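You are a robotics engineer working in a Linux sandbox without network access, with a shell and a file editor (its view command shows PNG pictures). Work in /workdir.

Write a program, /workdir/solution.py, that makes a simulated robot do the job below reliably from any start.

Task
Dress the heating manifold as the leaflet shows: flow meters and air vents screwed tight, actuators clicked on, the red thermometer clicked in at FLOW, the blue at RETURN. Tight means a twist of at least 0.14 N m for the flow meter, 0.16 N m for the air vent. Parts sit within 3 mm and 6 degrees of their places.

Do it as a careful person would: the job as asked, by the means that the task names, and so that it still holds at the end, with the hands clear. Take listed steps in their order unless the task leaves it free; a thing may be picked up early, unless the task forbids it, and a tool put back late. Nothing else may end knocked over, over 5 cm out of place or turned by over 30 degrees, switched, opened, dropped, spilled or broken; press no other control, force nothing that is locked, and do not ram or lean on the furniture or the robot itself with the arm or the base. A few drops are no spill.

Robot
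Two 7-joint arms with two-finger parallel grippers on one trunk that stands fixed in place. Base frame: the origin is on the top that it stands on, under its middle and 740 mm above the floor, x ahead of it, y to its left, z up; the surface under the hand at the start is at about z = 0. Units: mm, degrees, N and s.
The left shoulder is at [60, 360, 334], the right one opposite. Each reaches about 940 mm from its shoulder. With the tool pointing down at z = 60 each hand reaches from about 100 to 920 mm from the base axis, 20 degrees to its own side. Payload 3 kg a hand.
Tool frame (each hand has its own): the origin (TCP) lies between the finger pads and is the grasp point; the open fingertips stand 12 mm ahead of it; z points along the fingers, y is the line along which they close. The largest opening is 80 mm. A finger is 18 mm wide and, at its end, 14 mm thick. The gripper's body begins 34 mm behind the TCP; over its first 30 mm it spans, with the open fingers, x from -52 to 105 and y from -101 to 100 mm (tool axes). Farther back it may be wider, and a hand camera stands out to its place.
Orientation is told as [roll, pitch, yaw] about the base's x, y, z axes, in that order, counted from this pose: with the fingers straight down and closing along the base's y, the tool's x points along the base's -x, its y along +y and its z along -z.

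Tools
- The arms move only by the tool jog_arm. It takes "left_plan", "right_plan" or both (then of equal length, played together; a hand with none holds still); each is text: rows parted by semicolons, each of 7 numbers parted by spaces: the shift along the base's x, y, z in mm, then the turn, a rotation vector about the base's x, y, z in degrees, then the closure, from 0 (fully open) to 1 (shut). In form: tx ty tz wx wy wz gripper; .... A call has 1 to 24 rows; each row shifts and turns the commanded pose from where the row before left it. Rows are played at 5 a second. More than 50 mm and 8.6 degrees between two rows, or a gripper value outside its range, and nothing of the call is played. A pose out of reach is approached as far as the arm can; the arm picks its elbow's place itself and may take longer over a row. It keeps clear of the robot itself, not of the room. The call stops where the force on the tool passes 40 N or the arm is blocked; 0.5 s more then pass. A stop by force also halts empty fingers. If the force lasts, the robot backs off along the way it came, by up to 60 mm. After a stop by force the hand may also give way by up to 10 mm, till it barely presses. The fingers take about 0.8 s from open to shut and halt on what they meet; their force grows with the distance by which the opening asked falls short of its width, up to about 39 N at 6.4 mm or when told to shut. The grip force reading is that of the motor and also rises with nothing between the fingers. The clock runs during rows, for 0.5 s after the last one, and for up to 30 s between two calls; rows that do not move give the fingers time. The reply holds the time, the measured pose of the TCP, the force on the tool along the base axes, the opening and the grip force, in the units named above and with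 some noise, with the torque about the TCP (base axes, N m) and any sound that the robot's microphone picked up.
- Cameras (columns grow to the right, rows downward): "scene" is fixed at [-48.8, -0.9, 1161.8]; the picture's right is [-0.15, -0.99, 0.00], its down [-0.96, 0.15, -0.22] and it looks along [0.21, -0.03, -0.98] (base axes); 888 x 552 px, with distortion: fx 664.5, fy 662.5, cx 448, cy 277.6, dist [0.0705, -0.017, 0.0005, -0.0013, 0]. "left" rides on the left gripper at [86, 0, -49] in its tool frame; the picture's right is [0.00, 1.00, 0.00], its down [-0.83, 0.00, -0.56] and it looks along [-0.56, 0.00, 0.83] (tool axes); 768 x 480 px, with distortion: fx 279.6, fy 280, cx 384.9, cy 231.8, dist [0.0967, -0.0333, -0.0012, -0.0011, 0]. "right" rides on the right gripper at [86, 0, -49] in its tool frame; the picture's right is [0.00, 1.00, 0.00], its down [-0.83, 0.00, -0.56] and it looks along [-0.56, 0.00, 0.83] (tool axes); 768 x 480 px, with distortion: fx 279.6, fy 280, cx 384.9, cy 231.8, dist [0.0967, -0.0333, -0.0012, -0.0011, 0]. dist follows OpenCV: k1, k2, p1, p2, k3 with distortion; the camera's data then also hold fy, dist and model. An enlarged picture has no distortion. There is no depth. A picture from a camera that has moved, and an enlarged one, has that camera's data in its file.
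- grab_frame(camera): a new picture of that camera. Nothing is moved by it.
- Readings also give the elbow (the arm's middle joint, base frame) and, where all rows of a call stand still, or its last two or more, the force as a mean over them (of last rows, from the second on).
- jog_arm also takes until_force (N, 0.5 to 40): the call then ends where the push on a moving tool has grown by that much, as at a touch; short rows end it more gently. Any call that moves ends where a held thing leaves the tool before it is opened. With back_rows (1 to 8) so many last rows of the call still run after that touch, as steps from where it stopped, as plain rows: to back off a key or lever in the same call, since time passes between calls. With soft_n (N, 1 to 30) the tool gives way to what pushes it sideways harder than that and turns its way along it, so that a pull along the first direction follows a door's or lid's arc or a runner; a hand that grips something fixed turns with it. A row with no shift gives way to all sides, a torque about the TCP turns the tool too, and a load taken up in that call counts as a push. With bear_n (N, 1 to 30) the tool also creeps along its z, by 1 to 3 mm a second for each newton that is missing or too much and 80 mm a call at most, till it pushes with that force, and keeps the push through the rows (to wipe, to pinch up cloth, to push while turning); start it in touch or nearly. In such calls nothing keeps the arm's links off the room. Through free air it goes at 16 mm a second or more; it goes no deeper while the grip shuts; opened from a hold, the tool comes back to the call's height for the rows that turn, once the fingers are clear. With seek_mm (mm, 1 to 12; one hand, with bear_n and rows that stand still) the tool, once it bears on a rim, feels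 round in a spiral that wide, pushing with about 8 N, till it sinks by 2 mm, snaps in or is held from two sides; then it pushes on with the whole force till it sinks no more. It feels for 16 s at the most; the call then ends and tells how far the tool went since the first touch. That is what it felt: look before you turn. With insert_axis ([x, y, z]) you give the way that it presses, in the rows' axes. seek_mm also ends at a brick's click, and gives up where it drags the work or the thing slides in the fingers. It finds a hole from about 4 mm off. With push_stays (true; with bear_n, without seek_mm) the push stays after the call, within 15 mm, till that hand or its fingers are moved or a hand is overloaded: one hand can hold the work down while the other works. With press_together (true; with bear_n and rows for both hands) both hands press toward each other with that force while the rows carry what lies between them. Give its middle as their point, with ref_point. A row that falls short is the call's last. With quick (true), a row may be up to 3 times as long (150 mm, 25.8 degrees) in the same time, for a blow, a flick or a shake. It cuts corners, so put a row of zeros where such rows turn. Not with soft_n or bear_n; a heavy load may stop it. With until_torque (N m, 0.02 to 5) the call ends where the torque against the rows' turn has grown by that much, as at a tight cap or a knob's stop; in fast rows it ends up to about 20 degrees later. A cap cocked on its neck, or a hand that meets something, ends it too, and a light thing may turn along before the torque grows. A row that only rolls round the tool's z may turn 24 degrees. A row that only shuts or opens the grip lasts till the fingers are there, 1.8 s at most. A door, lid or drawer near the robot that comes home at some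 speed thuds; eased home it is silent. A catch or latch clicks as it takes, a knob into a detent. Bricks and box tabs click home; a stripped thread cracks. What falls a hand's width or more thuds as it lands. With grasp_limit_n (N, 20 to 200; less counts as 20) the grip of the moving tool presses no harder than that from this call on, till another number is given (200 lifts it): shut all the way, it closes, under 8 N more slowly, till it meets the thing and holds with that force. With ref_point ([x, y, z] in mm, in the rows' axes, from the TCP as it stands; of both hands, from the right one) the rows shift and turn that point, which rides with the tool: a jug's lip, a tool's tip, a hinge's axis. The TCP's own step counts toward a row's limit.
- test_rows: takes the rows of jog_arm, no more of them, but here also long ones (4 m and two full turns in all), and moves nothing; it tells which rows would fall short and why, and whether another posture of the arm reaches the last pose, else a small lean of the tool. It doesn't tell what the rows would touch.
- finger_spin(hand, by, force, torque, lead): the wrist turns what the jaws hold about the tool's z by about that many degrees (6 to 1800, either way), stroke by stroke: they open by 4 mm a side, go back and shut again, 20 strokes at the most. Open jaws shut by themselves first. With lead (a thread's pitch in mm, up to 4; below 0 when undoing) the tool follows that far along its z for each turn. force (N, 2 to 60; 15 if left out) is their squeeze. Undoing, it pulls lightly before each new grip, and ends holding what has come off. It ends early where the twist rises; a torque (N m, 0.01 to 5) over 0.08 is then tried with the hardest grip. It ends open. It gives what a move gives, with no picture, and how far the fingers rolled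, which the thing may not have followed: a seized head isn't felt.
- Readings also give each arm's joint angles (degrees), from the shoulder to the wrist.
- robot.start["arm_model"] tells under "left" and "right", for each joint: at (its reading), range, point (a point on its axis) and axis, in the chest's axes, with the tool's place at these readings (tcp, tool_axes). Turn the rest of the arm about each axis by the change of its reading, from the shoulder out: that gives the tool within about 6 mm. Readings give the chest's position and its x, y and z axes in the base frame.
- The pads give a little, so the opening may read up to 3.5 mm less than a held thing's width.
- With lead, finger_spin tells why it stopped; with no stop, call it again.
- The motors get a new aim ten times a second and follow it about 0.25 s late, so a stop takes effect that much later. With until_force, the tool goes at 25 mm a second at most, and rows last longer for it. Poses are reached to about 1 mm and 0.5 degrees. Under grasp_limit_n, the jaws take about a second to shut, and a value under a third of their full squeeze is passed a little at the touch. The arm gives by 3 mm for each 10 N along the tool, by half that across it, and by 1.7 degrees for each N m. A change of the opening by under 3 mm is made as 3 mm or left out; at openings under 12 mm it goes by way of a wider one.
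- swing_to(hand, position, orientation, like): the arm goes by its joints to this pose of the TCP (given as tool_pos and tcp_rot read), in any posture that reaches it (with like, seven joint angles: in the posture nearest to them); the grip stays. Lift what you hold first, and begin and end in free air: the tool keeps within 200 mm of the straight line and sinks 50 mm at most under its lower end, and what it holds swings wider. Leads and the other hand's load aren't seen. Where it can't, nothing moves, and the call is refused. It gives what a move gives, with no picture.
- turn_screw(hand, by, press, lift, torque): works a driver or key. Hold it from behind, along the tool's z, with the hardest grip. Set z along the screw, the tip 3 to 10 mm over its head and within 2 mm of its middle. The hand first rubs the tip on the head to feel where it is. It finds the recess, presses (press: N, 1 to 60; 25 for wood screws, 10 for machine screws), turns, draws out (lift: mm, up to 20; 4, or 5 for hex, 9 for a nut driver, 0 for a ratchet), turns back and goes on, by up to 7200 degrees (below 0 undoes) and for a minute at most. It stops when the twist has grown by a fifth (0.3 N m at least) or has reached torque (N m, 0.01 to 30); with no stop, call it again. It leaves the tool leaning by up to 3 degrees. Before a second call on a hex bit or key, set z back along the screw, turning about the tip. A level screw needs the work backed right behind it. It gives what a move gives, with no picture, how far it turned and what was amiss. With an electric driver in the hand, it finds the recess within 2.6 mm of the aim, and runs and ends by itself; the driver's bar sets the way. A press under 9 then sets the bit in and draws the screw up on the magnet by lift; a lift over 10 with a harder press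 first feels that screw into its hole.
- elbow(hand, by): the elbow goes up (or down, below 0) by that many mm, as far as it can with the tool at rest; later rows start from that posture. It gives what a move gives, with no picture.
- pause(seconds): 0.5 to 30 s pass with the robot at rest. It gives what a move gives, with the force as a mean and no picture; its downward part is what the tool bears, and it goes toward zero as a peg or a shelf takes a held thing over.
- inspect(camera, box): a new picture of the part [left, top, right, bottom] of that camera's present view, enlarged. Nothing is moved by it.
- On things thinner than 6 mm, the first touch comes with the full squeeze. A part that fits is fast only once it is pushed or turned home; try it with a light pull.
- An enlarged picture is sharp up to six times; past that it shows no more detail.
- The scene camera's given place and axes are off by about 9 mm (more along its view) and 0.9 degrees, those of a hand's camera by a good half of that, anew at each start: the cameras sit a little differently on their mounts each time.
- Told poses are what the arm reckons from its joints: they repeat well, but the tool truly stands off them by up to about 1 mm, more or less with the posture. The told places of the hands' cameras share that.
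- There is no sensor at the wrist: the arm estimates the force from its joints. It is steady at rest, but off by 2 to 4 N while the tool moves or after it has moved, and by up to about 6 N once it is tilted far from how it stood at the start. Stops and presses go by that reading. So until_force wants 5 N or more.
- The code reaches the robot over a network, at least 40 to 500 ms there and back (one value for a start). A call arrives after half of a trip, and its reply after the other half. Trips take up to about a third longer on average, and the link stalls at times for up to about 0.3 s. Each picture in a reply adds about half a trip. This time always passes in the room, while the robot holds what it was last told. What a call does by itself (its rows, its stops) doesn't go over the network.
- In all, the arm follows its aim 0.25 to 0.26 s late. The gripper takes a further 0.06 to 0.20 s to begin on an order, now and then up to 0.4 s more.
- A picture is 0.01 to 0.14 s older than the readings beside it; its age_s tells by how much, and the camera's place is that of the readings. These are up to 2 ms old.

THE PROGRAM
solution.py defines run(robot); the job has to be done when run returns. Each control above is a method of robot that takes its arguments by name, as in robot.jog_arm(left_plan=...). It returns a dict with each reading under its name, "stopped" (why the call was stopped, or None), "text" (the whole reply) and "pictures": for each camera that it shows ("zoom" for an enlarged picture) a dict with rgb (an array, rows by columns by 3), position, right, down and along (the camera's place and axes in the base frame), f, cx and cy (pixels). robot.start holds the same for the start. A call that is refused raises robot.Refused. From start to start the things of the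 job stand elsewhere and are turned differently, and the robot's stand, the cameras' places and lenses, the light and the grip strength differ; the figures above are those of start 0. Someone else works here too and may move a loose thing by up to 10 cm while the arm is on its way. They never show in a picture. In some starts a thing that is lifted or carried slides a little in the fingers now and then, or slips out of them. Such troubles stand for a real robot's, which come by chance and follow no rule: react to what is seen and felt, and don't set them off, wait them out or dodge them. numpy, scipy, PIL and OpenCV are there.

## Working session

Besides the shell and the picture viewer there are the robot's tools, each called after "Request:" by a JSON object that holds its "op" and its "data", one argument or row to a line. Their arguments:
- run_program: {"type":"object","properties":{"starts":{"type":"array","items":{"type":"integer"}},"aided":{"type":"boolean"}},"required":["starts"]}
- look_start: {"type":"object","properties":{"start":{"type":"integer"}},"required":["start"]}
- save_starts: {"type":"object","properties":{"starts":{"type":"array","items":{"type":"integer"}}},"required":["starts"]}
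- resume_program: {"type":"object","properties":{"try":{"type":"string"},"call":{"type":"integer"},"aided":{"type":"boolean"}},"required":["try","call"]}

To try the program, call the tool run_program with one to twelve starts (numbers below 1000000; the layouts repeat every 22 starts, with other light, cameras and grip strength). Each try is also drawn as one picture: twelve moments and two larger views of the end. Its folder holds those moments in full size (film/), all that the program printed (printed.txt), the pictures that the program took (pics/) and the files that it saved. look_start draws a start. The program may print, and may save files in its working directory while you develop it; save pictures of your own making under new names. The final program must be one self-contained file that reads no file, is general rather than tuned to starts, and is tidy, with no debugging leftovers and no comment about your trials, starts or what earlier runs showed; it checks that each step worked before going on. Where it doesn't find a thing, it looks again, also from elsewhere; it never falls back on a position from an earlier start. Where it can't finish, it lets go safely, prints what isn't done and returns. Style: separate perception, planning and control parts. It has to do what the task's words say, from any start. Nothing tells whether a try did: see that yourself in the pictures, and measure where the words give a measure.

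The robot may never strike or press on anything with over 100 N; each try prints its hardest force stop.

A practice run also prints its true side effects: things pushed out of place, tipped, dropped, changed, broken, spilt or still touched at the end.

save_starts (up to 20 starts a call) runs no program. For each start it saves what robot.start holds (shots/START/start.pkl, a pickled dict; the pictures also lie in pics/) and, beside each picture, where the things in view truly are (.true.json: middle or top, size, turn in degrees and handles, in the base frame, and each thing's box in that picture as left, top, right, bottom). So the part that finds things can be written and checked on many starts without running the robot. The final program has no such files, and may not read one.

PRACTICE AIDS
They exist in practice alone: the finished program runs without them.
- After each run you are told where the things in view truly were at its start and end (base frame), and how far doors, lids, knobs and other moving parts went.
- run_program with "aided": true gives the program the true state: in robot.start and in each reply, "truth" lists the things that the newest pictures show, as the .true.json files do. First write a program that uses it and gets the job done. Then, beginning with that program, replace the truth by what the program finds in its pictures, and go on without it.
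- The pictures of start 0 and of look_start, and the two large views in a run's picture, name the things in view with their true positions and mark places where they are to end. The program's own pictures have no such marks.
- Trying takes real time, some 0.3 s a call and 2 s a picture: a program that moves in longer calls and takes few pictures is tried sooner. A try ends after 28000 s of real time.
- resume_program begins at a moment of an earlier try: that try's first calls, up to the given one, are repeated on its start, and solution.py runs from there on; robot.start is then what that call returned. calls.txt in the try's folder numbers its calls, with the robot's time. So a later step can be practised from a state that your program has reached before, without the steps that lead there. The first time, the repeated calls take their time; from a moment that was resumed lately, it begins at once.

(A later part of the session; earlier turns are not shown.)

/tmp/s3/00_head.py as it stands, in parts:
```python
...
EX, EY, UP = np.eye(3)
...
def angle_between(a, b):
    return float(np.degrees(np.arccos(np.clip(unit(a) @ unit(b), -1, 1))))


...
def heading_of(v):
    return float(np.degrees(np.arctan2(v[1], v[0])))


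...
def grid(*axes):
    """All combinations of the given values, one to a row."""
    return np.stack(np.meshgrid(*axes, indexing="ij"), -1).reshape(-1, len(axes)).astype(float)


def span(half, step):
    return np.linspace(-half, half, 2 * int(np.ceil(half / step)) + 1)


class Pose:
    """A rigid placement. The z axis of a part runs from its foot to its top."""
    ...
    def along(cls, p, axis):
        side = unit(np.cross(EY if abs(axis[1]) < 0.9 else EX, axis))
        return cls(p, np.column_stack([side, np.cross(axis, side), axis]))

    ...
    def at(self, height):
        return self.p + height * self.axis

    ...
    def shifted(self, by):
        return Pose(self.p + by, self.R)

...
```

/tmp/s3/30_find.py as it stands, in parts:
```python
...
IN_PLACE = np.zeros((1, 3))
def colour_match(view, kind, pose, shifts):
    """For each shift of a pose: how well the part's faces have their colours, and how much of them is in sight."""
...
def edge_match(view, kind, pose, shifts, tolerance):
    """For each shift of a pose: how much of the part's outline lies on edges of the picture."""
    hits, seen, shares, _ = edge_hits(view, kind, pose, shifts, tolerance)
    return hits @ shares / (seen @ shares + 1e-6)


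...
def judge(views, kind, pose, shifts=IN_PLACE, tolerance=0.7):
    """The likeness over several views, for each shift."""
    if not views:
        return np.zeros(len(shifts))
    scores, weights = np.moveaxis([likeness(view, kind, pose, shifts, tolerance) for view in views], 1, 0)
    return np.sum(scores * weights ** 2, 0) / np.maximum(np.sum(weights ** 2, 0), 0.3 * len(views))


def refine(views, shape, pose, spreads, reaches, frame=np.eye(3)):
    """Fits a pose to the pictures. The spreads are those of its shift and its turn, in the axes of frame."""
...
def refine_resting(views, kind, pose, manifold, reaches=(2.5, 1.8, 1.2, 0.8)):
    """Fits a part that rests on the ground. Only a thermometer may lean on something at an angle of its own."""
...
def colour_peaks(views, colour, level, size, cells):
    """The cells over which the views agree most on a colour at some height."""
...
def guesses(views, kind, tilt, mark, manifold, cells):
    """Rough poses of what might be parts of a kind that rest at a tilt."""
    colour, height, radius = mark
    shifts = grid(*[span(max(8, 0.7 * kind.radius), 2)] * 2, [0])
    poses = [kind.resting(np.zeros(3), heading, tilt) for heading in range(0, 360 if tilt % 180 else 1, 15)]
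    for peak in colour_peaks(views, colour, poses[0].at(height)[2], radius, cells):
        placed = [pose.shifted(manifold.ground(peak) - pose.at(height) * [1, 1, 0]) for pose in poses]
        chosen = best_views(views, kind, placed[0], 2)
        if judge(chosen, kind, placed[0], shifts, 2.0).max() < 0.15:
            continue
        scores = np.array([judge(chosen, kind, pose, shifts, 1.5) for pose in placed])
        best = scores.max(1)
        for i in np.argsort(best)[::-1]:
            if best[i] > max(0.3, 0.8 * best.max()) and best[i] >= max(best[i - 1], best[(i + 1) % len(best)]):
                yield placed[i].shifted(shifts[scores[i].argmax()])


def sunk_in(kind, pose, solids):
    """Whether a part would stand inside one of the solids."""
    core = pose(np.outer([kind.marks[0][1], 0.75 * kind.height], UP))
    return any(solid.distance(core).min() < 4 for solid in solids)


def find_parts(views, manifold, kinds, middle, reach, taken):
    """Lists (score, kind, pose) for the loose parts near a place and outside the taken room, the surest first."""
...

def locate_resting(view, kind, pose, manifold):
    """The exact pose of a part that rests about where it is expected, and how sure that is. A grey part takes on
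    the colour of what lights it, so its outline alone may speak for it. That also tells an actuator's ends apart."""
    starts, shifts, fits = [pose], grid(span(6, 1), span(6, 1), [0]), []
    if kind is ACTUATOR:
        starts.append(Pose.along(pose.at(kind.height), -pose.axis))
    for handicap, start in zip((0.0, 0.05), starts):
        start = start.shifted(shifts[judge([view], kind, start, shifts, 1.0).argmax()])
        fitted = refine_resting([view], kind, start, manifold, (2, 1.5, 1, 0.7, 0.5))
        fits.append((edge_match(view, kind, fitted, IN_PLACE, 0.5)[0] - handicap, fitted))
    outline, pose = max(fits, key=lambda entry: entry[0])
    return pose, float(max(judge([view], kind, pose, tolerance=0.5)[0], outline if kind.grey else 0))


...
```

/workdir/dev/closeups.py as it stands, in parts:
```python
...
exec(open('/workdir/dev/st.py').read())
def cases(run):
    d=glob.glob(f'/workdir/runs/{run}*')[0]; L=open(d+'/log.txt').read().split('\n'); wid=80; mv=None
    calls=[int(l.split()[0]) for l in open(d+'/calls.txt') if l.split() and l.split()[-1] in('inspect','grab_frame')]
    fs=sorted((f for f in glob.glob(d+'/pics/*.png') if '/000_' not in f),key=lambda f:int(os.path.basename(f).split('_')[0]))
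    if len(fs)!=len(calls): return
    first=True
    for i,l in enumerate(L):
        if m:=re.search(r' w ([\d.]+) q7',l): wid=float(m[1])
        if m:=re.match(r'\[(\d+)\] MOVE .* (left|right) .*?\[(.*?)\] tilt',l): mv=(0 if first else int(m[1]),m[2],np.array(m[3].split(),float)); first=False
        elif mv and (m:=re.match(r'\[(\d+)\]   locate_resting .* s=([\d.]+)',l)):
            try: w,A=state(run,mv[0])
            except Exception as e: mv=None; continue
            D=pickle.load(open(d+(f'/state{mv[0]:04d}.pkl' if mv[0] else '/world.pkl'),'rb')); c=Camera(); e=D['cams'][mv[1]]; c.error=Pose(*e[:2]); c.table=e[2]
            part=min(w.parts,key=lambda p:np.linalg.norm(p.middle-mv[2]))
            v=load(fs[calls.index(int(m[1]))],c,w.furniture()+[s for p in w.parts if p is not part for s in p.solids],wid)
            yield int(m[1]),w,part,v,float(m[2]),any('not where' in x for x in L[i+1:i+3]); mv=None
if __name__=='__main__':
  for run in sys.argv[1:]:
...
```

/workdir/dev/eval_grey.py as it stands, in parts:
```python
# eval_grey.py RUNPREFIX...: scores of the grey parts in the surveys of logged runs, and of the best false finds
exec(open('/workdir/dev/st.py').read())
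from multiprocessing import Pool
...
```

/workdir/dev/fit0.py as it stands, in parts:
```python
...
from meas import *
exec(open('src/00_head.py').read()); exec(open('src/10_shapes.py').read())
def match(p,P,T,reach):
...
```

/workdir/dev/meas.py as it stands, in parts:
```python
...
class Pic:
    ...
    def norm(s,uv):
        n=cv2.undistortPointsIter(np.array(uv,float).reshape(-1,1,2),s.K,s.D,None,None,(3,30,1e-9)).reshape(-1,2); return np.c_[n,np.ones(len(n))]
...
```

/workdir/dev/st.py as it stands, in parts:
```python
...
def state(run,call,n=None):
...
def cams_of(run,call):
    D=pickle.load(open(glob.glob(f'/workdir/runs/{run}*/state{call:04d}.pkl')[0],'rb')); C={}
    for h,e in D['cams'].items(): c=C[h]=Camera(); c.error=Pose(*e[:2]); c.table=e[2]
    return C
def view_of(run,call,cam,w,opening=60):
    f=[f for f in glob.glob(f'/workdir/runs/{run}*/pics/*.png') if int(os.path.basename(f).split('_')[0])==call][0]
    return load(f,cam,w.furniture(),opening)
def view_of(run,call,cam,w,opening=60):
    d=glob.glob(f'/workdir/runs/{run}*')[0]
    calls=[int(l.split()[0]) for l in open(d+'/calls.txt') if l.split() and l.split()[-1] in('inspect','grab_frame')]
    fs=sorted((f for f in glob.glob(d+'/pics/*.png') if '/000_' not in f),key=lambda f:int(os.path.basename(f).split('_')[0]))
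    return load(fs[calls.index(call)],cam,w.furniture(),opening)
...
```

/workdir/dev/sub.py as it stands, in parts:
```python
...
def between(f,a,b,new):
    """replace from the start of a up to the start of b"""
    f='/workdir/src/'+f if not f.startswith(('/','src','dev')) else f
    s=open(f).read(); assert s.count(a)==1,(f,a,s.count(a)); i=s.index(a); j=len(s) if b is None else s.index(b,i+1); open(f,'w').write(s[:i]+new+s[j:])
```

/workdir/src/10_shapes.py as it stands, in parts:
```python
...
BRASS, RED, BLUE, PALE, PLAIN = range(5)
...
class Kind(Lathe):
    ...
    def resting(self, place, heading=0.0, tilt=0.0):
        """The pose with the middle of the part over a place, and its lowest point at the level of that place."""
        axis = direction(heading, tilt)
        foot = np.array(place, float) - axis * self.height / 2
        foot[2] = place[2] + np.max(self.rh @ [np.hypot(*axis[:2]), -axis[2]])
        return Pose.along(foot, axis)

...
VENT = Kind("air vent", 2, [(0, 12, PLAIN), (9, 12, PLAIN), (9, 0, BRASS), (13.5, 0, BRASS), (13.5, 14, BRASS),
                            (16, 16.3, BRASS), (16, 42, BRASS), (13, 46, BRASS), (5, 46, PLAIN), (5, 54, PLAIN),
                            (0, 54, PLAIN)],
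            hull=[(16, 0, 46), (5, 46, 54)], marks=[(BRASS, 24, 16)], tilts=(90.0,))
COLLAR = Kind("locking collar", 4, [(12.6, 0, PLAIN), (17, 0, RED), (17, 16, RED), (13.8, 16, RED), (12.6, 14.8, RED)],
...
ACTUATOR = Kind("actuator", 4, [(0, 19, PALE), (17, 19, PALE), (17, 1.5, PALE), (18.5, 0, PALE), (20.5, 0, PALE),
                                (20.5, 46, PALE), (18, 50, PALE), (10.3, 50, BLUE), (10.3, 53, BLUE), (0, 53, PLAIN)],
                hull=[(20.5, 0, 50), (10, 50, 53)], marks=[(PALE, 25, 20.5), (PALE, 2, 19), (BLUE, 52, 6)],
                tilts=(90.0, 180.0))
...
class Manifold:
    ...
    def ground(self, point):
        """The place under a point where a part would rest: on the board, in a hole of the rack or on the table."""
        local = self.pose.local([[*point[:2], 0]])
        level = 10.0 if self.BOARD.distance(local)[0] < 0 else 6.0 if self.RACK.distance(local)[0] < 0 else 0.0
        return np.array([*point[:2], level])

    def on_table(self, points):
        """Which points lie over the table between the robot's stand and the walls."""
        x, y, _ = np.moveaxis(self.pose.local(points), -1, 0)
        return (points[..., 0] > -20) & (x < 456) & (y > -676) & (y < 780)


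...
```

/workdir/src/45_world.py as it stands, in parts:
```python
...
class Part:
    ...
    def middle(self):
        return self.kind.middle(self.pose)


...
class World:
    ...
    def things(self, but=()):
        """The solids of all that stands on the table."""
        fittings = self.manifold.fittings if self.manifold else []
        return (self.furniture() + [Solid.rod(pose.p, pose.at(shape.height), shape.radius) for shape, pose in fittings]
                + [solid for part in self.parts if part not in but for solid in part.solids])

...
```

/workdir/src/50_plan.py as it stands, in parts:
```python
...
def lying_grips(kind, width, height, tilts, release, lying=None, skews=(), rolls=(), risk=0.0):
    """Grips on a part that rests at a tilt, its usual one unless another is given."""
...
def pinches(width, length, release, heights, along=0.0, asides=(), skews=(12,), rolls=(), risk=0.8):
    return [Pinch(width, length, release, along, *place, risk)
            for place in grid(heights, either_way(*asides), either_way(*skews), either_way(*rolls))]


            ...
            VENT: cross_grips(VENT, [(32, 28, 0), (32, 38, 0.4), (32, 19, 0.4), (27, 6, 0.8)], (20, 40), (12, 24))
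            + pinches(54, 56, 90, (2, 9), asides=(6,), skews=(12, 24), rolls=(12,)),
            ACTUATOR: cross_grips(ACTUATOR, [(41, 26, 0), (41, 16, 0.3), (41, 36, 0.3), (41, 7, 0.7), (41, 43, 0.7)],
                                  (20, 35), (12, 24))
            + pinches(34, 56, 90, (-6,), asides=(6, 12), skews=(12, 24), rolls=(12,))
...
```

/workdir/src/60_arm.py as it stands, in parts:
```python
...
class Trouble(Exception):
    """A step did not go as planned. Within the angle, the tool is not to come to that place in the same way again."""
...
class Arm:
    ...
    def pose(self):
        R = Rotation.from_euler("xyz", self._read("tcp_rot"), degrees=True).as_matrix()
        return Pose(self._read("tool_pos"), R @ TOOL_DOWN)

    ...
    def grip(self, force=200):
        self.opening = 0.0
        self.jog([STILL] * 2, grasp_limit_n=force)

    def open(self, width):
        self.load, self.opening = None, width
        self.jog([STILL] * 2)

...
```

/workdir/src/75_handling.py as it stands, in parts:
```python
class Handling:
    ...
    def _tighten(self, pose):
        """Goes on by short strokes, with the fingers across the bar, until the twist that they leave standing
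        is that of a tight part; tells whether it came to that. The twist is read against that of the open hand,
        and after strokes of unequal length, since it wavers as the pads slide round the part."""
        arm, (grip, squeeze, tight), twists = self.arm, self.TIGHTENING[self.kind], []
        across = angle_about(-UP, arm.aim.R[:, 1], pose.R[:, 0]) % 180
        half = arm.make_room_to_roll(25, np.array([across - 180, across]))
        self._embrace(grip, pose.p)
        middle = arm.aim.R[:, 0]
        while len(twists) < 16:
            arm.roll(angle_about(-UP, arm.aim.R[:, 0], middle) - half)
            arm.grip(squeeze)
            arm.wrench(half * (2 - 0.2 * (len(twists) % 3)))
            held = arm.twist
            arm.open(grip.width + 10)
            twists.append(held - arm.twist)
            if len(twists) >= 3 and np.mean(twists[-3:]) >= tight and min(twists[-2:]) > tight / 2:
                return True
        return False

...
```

View /workdir/v/m.png

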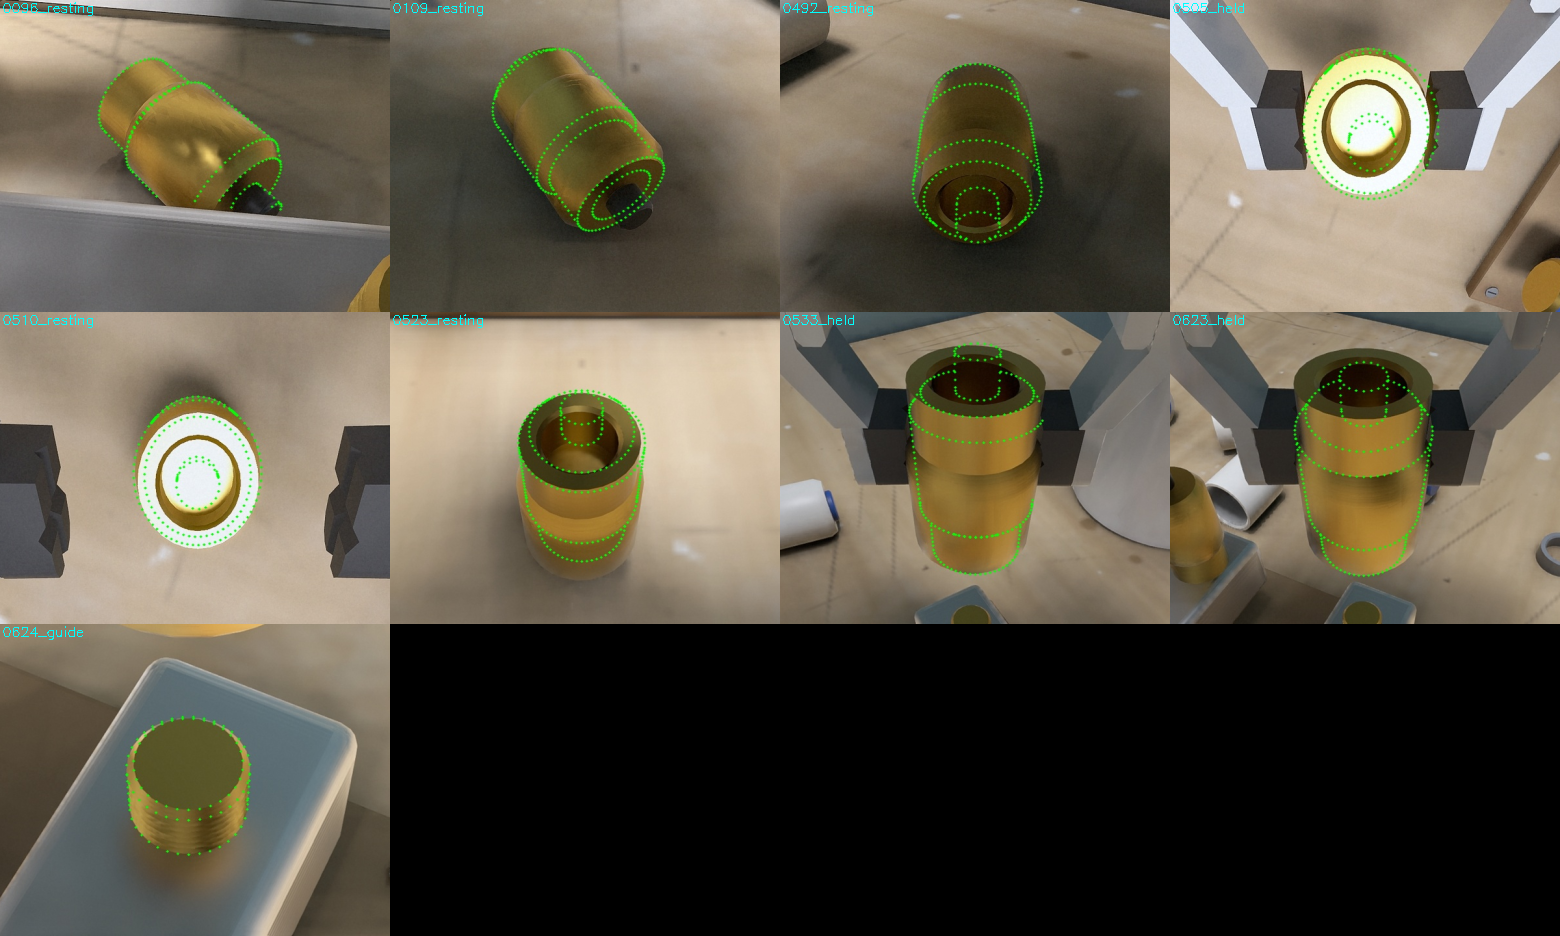

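```bash
cd /workdir && export OMP_NUM_THREADS=1 OPENBLAS_NUM_THREADS=1 && cat > /tmp/r7.py <<'EOF'
exec(open('/workdir/dev/st.py').read())
run='070_start108'; w,A=state(run,109); C=cams_of(run,109)
part=min(w.parts,key=lambda p:np.linalg.norm(p.middle-[570,-554,16])); print(part.middle,heading_of(part.pose.axis))
def info(v,p): return '%s h%.0f t%.0f c%.2f e.7 %.2f e.5 %.2f e.3 %.2f j%.2f'%(VENT.middle(p).round(1),heading_of(p.axis),angle_between(p.axis,UP),colour_match(v,VENT,p,IN_PLACE)[0][0],edge_match(v,VENT,p,IN_PLACE,.7)[0],edge_match(v,VENT,p,IN_PLACE,.5)[0],edge_match(v,VENT,p,IN_PLACE,.3)[0],judge([v],VENT,p)[0])
def both(v,pose,reach):
    for P in (pose,Pose.along(pose.at(VENT.height),-pose.axis)):
        sh=grid(span(reach,1),span(reach,1),[0]); s=P.shifted(sh[judge([v],VENT,P,sh,1.0).argmax()])
        print('   ',reach,info(v,s),'->',info(v,refine([v],VENT,s,(4,4,.4,.4,.4,10),(2,1.5,1,.7,.5))))
v=view_of(run,109,C['right'],w,46)
both(v,part.pose,6); both(v,part.pose,10)
xs, ys = (part.middle[i] + span(24, 3) for i in range(2)); cells = grid(xs, ys, [0]).reshape(len(xs), len(ys), 3)
print(colour_peaks([v],BRASS,16,16,cells))
for g in guesses([v],VENT,90.,VENT.marks[0],w.manifold,cells): print('guess',info(v,g),'->',info(v,refine_resting([v],VENT,g,w.manifold)))
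v=view_of(run,492,C['right'],w,46); print(492); both(v,part.pose,6); both(v,part.pose,10)
for c,sd,P in ((510,'right',[328.4,149.9,0]),(523,'left',[328,140,0]),(441,'left',[462.7,-159.1,0]),(900,'right',[330.4,150.3,0]),(909,'left',[330.4,150,0])):
    v=view_of(run,c,C[sd],w,46); print(c); both(v,VENT.resting(np.array(P,float)),6); both(v,VENT.resting(np.array(P,float)),10)
EOF
python /tmp/r7.py
```

```text
[ 569.99 -554.18   16.  ] -147.97940872845734
    6 [ 570.  -555.2   16. ] h-148 t90 c0.94 e.7 0.38 e.5 0.31 e.3 0.20 j0.60 -> [ 570.  -554.2   16.2] h-148 t90 c0.95 e.7 0.41 e.5 0.40 e.3 0.36 j0.62
    6 [ 576.  -550.2   16. ] h32 t90 c0.99 e.7 0.63 e.5 0.63 e.3 0.57 j0.79 -> [ 576.9 -549.9   16.2] h31 t90 c0.99 e.7 0.69 e.5 0.71 e.3 0.71 j0.83
    10 [ 570.  -555.2   16. ] h-148 t90 c0.94 e.7 0.38 e.5 0.31 e.3 0.20 j0.60 -> [ 570.  -554.2   16.2] h-148 t90 c0.95 e.7 0.41 e.5 0.40 e.3 0.36 j0.62
    10 [ 577.  -550.2   16. ] h32 t90 c0.99 e.7 0.69 e.5 0.69 e.3 0.66 j0.83 -> [ 576.9 -549.9   16.2] h31 t90 c0.99 e.7 0.69 e.5 0.71 e.3 0.72 j0.83
[[ 545.99 -563.18    0.  ]
 [ 578.99 -545.18    0.  ]]
guess [ 559.8 -554.2   16. ] h30 t90 c0.66 e.7 0.14 e.5 0.09 e.3 0.05 j0.30 -> [ 561.  -555.9   16. ] h35 t90 c0.69 e.7 0.19 e.5 0.15 e.3 0.11 j0.36
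guess [ 543.4 -568.4   16. ] h-150 t90 c0.49 e.7 0.11 e.5 0.09 e.3 0.05 j0.23 -> [ 542.5 -569.5   16. ] h-150 t90 c0.44 e.7 0.23 e.5 0.22 e.3 0.14 j0.32
guess [ 545.7 -549.9   16. ] h135 t90 c0.46 e.7 0.20 e.5 0.14 e.3 0.09 j0.30 -> [ 546.7 -549.6   16. ] h136 t90 c0.47 e.7 0.19 e.5 0.15 e.3 0.10 j0.30
guess [ 559.3 -559.7   16. ] h-45 t90 c0.57 e.7 0.10 e.5 0.08 e.3 0.02 j0.24 -> [ 561.1 -559.4   16. ] h-47 t90 c0.60 e.7 0.16 e.5 0.13 e.3 0.10 j0.31
guess [ 577.9 -549.3   16. ] h30 t90 c0.99 e.7 0.58 e.5 0.45 e.3 0.34 j0.75 -> [ 576.9 -549.9   16. ] h31 t90 c0.99 e.7 0.69 e.5 0.71 e.3 0.70 j0.83
guess [ 568.9 -554.1   16. ] h-150 t90 c0.94 e.7 0.37 e.5 0.31 e.3 0.26 j0.59 -> [ 569.7 -554.1   16. ] h-150 t90 c0.94 e.7 0.37 e.5 0.36 e.3 0.30 j0.59
492
    6 [ 570.  -553.2   16. ] h-148 t90 c0.90 e.7 0.55 e.5 0.41 e.3 0.33 j0.70 -> [ 570.1 -553.4   15.9] h-148 t90 c0.90 e.7 0.55 e.5 0.43 e.3 0.34 j0.71
    6 [ 576.  -549.2   16. ] h32 t90 c0.92 e.7 0.63 e.5 0.60 e.3 0.53 j0.76 -> [ 576.4 -549.7   16.1] h31 t90 c0.94 e.7 0.70 e.5 0.68 e.3 0.64 j0.81
    10 [ 570.  -553.2   16. ] h-148 t90 c0.90 e.7 0.55 e.5 0.41 e.3 0.33 j0.70 -> [ 570.1 -553.4   15.9] h-148 t90 c0.90 e.7 0.55 e.5 0.43 e.3 0.34 j0.71
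    10 [ 577.  -548.2   16. ] h32 t90 c0.90 e.7 0.57 e.5 0.49 e.3 0.35 j0.72 -> [ 576.5 -549.6   16. ] h31 t90 c0.94 e.7 0.71 e.5 0.70 e.3 0.65 j0.81
510
    6 [328.4 148.9  27. ] h0 t0 c0.36 e.7 0.70 e.5 0.53 e.3 0.39 j0.50 -> [327.8 147.9  27. ] h66 t0 c0.32 e.7 0.64 e.5 0.52 e.3 0.38 j0.45
    6 [332.4 150.9  27. ] h-180 t180 c0.51 e.7 0.57 e.5 0.50 e.3 0.37 j0.54 -> [331.4 151.2  27. ] h-19 t180 c0.37 e.7 0.63 e.5 0.58 e.3 0.46 j0.48
    10 [328.4 148.9  27. ] h0 t0 c0.36 e.7 0.70 e.5 0.53 e.3 0.39 j0.50 -> [327.8 147.9  27. ] h66 t0 c0.32 e.7 0.64 e.5 0.52 e.3 0.38 j0.45
    10 [332.4 150.9  27. ] h-180 t180 c0.51 e.7 0.57 e.5 0.50 e.3 0.37 j0.54 -> [331.4 151.2  27. ] h-19 t180 c0.37 e.7 0.63 e.5 0.58 e.3 0.46 j0.48
523
    6 [329. 140.  27.] h0 t0 c0.99 e.7 0.70 e.5 0.64 e.3 0.48 j0.83 -> [328.9 140.2  26.9] h-71 t0 c0.99 e.7 0.70 e.5 0.66 e.3 0.52 j0.84
    6 [329. 146.  27.] h-180 t180 c0.91 e.7 0.49 e.5 0.39 e.3 0.29 j0.67 -> [328.7 145.1  27.1] h165 t180 c0.88 e.7 0.53 e.5 0.46 e.3 0.38 j0.68
    10 [329. 140.  27.] h0 t0 c0.99 e.7 0.70 e.5 0.64 e.3 0.48 j0.83 -> [328.9 140.2  26.9] h-71 t0 c0.99 e.7 0.70 e.5 0.66 e.3 0.52 j0.84
    10 [328. 150.  27.] h-180 t180 c0.92 e.7 0.76 e.5 0.69 e.3 0.49 j0.84 -> [328.4 149.2  26.7] h-97 t179 c0.95 e.7 0.80 e.5 0.78 e.3 0.71 j0.87
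441
    6 [ 463.7 -159.1   27. ] h0 t0 c0.98 e.7 0.74 e.5 0.69 e.3 0.55 j0.85 -> [ 462.8 -159.2   26.9] h-120 t0 c0.98 e.7 0.77 e.5 0.79 e.3 0.79 j0.87
    6 [ 465.7 -157.1   27. ] h-180 t180 c0.87 e.7 0.40 e.5 0.32 e.3 0.24 j0.59 -> [ 465.3 -156.7   27. ] h-67 t180 c0.84 e.7 0.42 e.5 0.36 e.3 0.29 j0.59
    10 [ 463.7 -159.1   27. ] h0 t0 c0.98 e.7 0.74 e.5 0.69 e.3 0.55 j0.85 -> [ 462.8 -159.2   26.9] h-120 t0 c0.98 e.7 0.77 e.5 0.79 e.3 0.79 j0.87
    10 [ 465.7 -157.1   27. ] h-180 t180 c0.87 e.7 0.40 e.5 0.32 e.3 0.24 j0.59 -> [ 465.3 -156.7   27. ] h-67 t180 c0.84 e.7 0.42 e.5 0.36 e.3 0.29 j0.59
900
    6 [331.4 150.3  27. ] h0 t0 c0.35 e.7 0.98 e.5 0.90 e.3 0.72 j0.58 -> [330.4 150.3  26.9] h46 t0 c0.34 e.7 1.00 e.5 1.00 e.3 1.00 j0.59
    6 [329.4 149.3  27. ] h-180 t180 c0.54 e.7 0.65 e.5 0.58 e.3 0.36 j0.59 -> [330.4 150.4  27. ] h22 t180 c0.31 e.7 0.64 e.5 0.63 e.3 0.60 j0.45
    10 [331.4 150.3  27. ] h0 t0 c0.35 e.7 0.98 e.5 0.90 e.3 0.72 j0.58 -> [330.4 150.3  26.9] h46 t0 c0.34 e.7 1.00 e.5 1.00 e.3 1.00 j0.59
    10 [329.4 149.3  27. ] h-180 t180 c0.54 e.7 0.65 e.5 0.58 e.3 0.36 j0.59 -> [330.4 150.4  27. ] h22 t180 c0.31 e.7 0.64 e.5 0.63 e.3 0.60 j0.45
909
    6 [330.4 150.   27. ] h0 t0 c0.97 e.7 0.80 e.5 0.81 e.3 0.79 j0.88 -> [330.6 149.7  26.8] h-81 t0 c0.98 e.7 0.78 e.5 0.79 e.3 0.78 j0.87
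    6 [330.4 155.   27. ] h-180 t180 c0.83 e.7 0.41 e.5 0.28 e.3 0.16 j0.58 -> [329.3 154.2  27. ] h-115 t180 c0.81 e.7 0.45 e.5 0.39 e.3 0.28 j0.60
    10 [330.4 150.   27. ] h0 t0 c0.97 e.7 0.80 e.5 0.81 e.3 0.79 j0.88 -> [330.6 149.7  26.8] h-81 t0 c0.98 e.7 0.78 e.5 0.79 e.3 0.78 j0.87
    10 [330.4 155.   27. ] h-180 t180 c0.83 e.7 0.41 e.5 0.28 e.3 0.16 j0.58 -> [329.3 154.2  27. ] h-115 t180 c0.81 e.7 0.45 e.5 0.39 e.3 0.28 j0.60
```

```bash
cd /workdir && export OMP_NUM_THREADS=1 OPENBLAS_NUM_THREADS=1 && dev/L 070_start108 96 109 200 | cut -c1-170; cat > /tmp/r8.py <<'EOF'
exec(open('/tmp/r7.py').read().split('both(v,part.pose,6)')[0])
for mid in ([580,-550],[579,-551],[581,-549]):
    xs, ys = (mid[i] + span(24, 3) for i in range(2)); cells = grid(xs, ys, [0]).reshape(len(xs), len(ys), 3)
    print(mid,colour_peaks([v],BRASS,16,16,cells).tolist())
    for g in guesses([v],VENT,90.,VENT.marks[0],w.manifold,cells): print('  guess',info(v,g),'->',info(v,refine_resting([v],VENT,g,w.manifold)),w.manifold.on_table(g.p),sunk_in(VENT,g,w.things([part])))
    print([(round(s,2),info(v,p)) for s,k,p in find_parts([v],w.manifold,[VENT],np.array(mid),(24,24),w.things([part]))])
for h in (0,45): print(h,[(info(v,p),round(s,2)) for p,s in [locate_resting(v,VENT,VENT.resting(np.array([580,-550,0.]),h,90),w.manifold)]])
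EOF
python /tmp/r8.py
```

```text
[96]   locate_resting air vent d=[-0.4  0.5  0. ] ang=0.7 s=0.82
[97]   jog_arm r  t=185 [ 438.  -248.1   73.4] F [ 1.1 -0.5 -1. ] w 71.0 q7 11.6 T 0.26 
[98] * jog_arm r {'until_force': 14} t=188 [ 437.6 -247.6   15.8] F [-1.4 -0.7  0. ] w 71.0 q7 10.7 T 0.33 
[99] * jog_arm r {'grasp_limit_n': 200} t=190 [ 437.6 -247.5   15.9] F [-1.3 -0.8  0.3] w 39.6 q7 10.7 T 0.31 
[100] * jog_arm r {'until_force': 22} t=194 [ 437.6 -247.8   81.1] F [ 0.8  0.9 -2.7] w 39.6 q7 10.4 T 0.15 
[101]   swing_to r  t=196 [ 437.5 -248.9  200. ] F [-1.4 -1.4 -3.1] w 39.6 q7 9.8 T 0.1 
[102]   swing_to r  t=199 [ 542.7 -384.9  152.5] F [ 0.2  1.4 -1.7] w 39.6 q7 -93.6 T 0.28 
[103]   swing_to r  t=202 [ 580.5 -550.1   80.8] F [-0.7  0.2 -1.1] w 39.6 q7 -190.9 T 0.19 
[104]   jog_arm r  t=203 [ 580.6 -550.    80.9] F [-0.7  0.5 -1.6] w 39.6 q7 -191.5 T 0.22 
[105]   jog_arm r  t=205 [ 581.  -550.    40.9] F [-0.5  0.8 -1.5] w 39.6 q7 -189.7 T 0.28 
[106] * jog_arm r {'until_force': 12} t=207 [ 580.8 -549.4   15.8] F [-0.4 -0.1 -1.5] w 39.6 q7 -188.6 T 0.35 
[107]   jog_arm r  t=208 [ 580.8 -549.4   15.7] F [-0.6  0.  -1.5] w 70.7 q7 -188.6 T 0.36 
[108]   jog_arm r  t=210 [ 580.7 -549.9   80.8] F [-0.3 -0.2 -0.7] w 70.7 q7 -190.9 T 0.07 
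[109]   locate_resting air vent d=[-2.6  5.9  0. ] ang=0.2 s=0.34
[109]   locate_resting air vent d=[ 4.2 -0.6  0. ] ang=0.5 s=0.60
[109] MOVE flow meter 1 right h44 t0 s0 r0 [390.8 133.3  28. ] tilt 0 -> [374.1 -64.2  94.5] cost 0.1 0.1 cpu 137
[ 569.99 -554.18   16.  ] -147.97940872845734
[580, -550] [[556.0, -559.0, 0.0]]
  guess [ 566.1 -555.6   16. ] h30 t90 c0.80 e.7 0.24 e.5 0.18 e.3 0.13 j0.43 -> [ 566.  -556.1   16. ] h30 t90 c0.79 e.7 0.27 e.5 0.21 e.3 0.17 j0.47 True False
  guess [ 564.6 -553.    16. ] h-150 t90 c0.84 e.7 0.26 e.5 0.18 e.3 0.13 j0.46 -> [ 565.8 -553.6   16. ] h-147 t90 c0.89 e.7 0.28 e.5 0.25 e.3 0.20 j0.50 True False
[(0.5, '[ 565.8 -553.6   16. ] h-147 t90 c0.89 e.7 0.28 e.5 0.25 e.3 0.20 j0.50')]
[579, -551] [[555.0, -560.0, 0.0]]
  guess [ 565.1 -556.6   16. ] h30 t90 c0.75 e.7 0.29 e.5 0.25 e.3 0.22 j0.46 -> [ 565.6 -556.3   16. ] h30 t90 c0.76 e.7 0.28 e.5 0.26 e.3 0.19 j0.46 True False
  guess [ 563.6 -552.2   16. ] h-150 t90 c0.83 e.7 0.15 e.5 0.10 e.3 0.05 j0.36 -> [ 564.9 -553.7   16. ] h-147 t90 c0.88 e.7 0.27 e.5 0.22 e.3 0.16 j0.48 True False
[(0.48, '[ 564.9 -553.7   16. ] h-147 t90 c0.88 e.7 0.27 e.5 0.22 e.3 0.16 j0.48')]
[581, -549] [[557.0, -558.0, 0.0]]
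  guess [ 565.6 -555.8   16. ] h-150 t90 c0.87 e.7 0.17 e.5 0.12 e.3 0.07 j0.39 -> [ 566.5 -554.6   16. ] h-154 t90 c0.91 e.7 0.29 e.5 0.23 e.3 0.19 j0.52 True False
  guess [ 570.8 -552.8   16. ] h30 t90 c0.87 e.7 0.26 e.5 0.22 e.3 0.18 j0.47 -> [ 571.  -553.3   16. ] h31 t90 c0.87 e.7 0.25 e.5 0.24 e.3 0.22 j0.47 True False
[(0.52, '[ 566.5 -554.6   16. ] h-154 t90 c0.91 e.7 0.29 e.5 0.23 e.3 0.19 j0.52')]
0 [('[ 577.4 -544.1   16. ] h-0 t90 c0.68 e.7 0.20 e.5 0.17 e.3 0.12 j0.37', 0.34)]
45 [('[ 578.1 -550.1   16. ] h45 t90 c0.86 e.7 0.33 e.5 0.29 e.3 0.20 j0.53', 0.5)]
```

```bash
cd /workdir && export OMP_NUM_THREADS=1 OPENBLAS_NUM_THREADS=1 && cp -r src /tmp/src_070 && python - <<'EOF'
import sys; sys.path.insert(0,'/workdir/dev'); from sub import *
sub('src/30_find.py','''    """Rough poses of what might be parts of a kind that rest at a tilt."""''','''    """Rough poses of what might be parts of a kind that rest at a tilt: amid the cells, and where its colour peaks."""''')
sub('src/30_find.py','''    for peak in colour_peaks(views, colour, poses[0].at(height)[2], radius, cells):''','''    for peak in (cells.mean((0, 1)), *colour_peaks(views, colour, poses[0].at(height)[2], radius, cells)):''')
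between('src/30_find.py','def locate_resting','    outline, pose = max(fits','''def locate_resting(view, kind, pose, manifold):
    """The exact pose of a part that rests about where it is expected, and how sure that is. A grey part takes on
    the colour of what lights it, so its outline alone may speak for it. That also tells look-alike ends apart."""
    starts, fits = [(pose, 6, 0.0)], []
    if kind in (VENT, ACTUATOR):
        starts.append((Pose.along(pose.at(kind.height), -pose.axis), 10, 0.05))
    for start, reach, handicap in starts:
        shifts = grid(span(reach, 1), span(reach, 1), [0])
        start = start.shifted(shifts[judge([view], kind, start, shifts, 1.0).argmax()])
        fitted = refine_resting([view], kind, start, manifold, (2, 1.5, 1, 0.7, 0.5))
        fits.append((edge_match(view, kind, fitted, IN_PLACE, 0.5)[0] - handicap, fitted))
''')
sub('src/10_shapes.py','marks=[(BRASS, 24, 16)], tilts=(90.0,))','marks=[(BRASS, 24, 16)], tilts=(90.0, 180.0))')
sub('src/50_plan.py','''            + pinches(54, 56, 90, (2, 9), asides=(6,), skews=(12, 24), rolls=(12,)),
''','''            + pinches(54, 56, 90, (2, 9), asides=(6,), skews=(12, 24), rolls=(12,))
            + lying_grips(VENT, 32, 22, (143, 150), 92, lying=180),
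''')
sub('src/75_handling.py','''            arm.grip(squeeze)
''','''            arm.grip(squeeze)
            if arm.width < grip.width - 5:
                raise Trouble(f"the {self.kind.name} does not stand on its thread")
''')
EOF
awk 'length>120' src/*.py; python /tmp/r8.py | grep '^\[('; cat > /tmp/r9.py <<'EOF'
exec(open('/workdir/dev/st.py').read())
from multiprocessing import Pool
src=open('/workdir/dev/closeups.py').read(); exec(src[src.index('def cases'):src.index("if __name__")])
def one(run):
    out=[]
    for call,w,part,v,s,lost in cases(run):
        k=part.kind
        if k not in (VENT,ACTUATOR) or part.perched: continue
        p,s2=locate_resting(v,k,part.pose,w.manifold); t=round(angle_between(part.pose.axis,UP))
        fl=k.resting(w.manifold.ground(part.middle),heading_of(-part.pose.axis),180-t); p3,s3=locate_resting(v,k,fl,w.manifold)
        out.append(f'{run} {call} {k.name} t{t} {"LOST" if lost else "ok"} was {s:.2f} now {s2:.2f} turned {angle_between(p.axis,part.pose.axis):.0f} | from flipped {s3:.2f} turned {angle_between(p3.axis,part.pose.axis):.0f}')
    return out
cv2.setNumThreads(1)
with Pool(2) as P:
    R=[o for L in P.imap(one,sorted(os.path.basename(d) for a in sys.argv[1:] for d in glob.glob('/workdir/runs/'+a+'*'))) for o in L]
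odd=[o for o in R if any(int(x)>20 for x in re.findall(r'turned (\d+)',o))]
print(len(R),'cases',sum('vent' in o for o in R),'vents'); print('\n'.join(odd))
EOF
time timeout 500 python /tmp/r9.py 062 063 064 069 070
```

```text
[(0.83, '[ 576.9 -549.9   16. ] h31 t90 c0.99 e.7 0.69 e.5 0.71 e.3 0.70 j0.83')]
[(0.83, '[ 576.9 -549.9   16. ] h31 t90 c0.99 e.7 0.69 e.5 0.71 e.3 0.70 j0.83')]
[(0.83, '[ 576.9 -549.9   16. ] h31 t90 c0.99 e.7 0.69 e.5 0.71 e.3 0.71 j0.83')]
329 cases 121 vents
063_start71 475 air vent t90 LOST was 0.40 now 0.48 turned 180 | from flipped 0.42 turned 180
064_start94 1049 actuator t90 ok was 0.79 now 0.80 turned 0 | from flipped 0.83 turned 180
064_start96 861 actuator t90 ok was 0.80 now 0.80 turned 179 | from flipped 0.80 turned 179
064_start97 832 actuator t90 ok was 0.73 now 0.68 turned 180 | from flipped 0.69 turned 180
064_start97 1069 actuator t0 ok was 0.82 now 0.84 turned 180 | from flipped 0.84 turned 180
064_start97 1135 actuator t0 ok was 0.83 now 0.85 turned 180 | from flipped 0.85 turned 180
064_start97 1397 actuator t0 ok was 0.83 now 0.85 turned 180 | from flipped 0.85 turned 180
064_start97 1515 actuator t0 ok was 0.85 now 0.85 turned 180 | from flipped 0.85 turned 180
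064_start97 1581 actuator t0 ok was 0.86 now 0.86 turned 180 | from flipped 0.86 turned 180
064_start97 1699 actuator t0 ok was 0.80 now 0.83 turned 180 | from flipped 0.83 turned 180
064_start97 1765 actuator t0 ok was 0.82 now 0.84 turned 180 | from flipped 0.84 turned 180
069_start100 438 air vent t0 LOST was 0.00 now 0.00 turned 0 | from flipped 0.00 turned 180
070_start107 472 air vent t90 LOST was 0.00 now 0.00 turned 1 | from flipped 0.00 turned 179
070_start108 492 air vent t90 ok was 0.62 now 0.80 turned 179 | from flipped 0.78 turned 179
070_start108 519 air vent t0 ok was 0.65 now 0.80 turned 180 | from flipped 0.80 turned 180
070_start108 523 air vent t0 ok was 0.79 now 0.83 turned 180 | from flipped 0.79 turned 0
070_start108 553 air vent t0 ok was 0.78 now 0.83 turned 180 | from flipped 0.78 turned 0
070_start108 583 air vent t0 ok was 0.80 now 0.83 turned 180 | from flipped 0.80 turned 0
070_start108 613 air vent t0 ok was 0.78 now 0.83 turned 180 | from flipped 0.78 turned 0
070_start108 797 air vent t90 LOST was 0.00 now 0.00 turned 1 | from flipped 0.00 turned 180
real	1m53.405s
user	2m45.727s
sys	0m4.377s
```

```bash
cd /workdir && ls src dev && wc -l src/* && cat dev/mk.sh
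```

```text
dev:
L
base.py
cal.py
cal2.py
cands.py
closeups.py
collect.py
cover.py
cover2.py
d_left0.npy
d_left0b.npy
eval_find.py
eval_grey.py
eval_held.py
eval_plan.py
fit0.py
fit_manifold.py
held_cases.py
jm.py
lathe_tmp.py
lg.sh
log.py
look.py
meas.py
mk.sh
mont.py
off.py
ortho.py
overlay_fix.py
resume.json
see.py
shape_fit.py
slips.py
st.py
steps.py
sub.py
synth.py
t_hook.py
t_j.py
t_job.py
t_look.py
t_mech.py
t_pos.py
t_route.py
t_survey.py
t_tight.py
t_x.py
t_x2.py
t_x_tight.py
tight.py
why.py
why2.py
worlds
x_base.py

src:
00_head.py
10_shapes.py
20_view.py
30_find.py
40_chain.py
45_world.py
50_plan.py
60_arm.py
70_crew.py
75_handling.py
80_job.py
   178 src/00_head.py
   236 src/10_shapes.py
   265 src/20_view.py
   199 src/30_find.py
    84 src/40_chain.py
   245 src/45_world.py
   543 src/50_plan.py
   204 src/60_arm.py
   167 src/70_crew.py
   312 src/75_handling.py
    85 src/80_job.py
  2518 total
#!/bin/bash
# mk.sh tail.py : library parts plus a tail -> solution.py
cd /workdir; cat src/[0-8]*.py "$@" > solution.py; python3 -m py_compile solution.py
```

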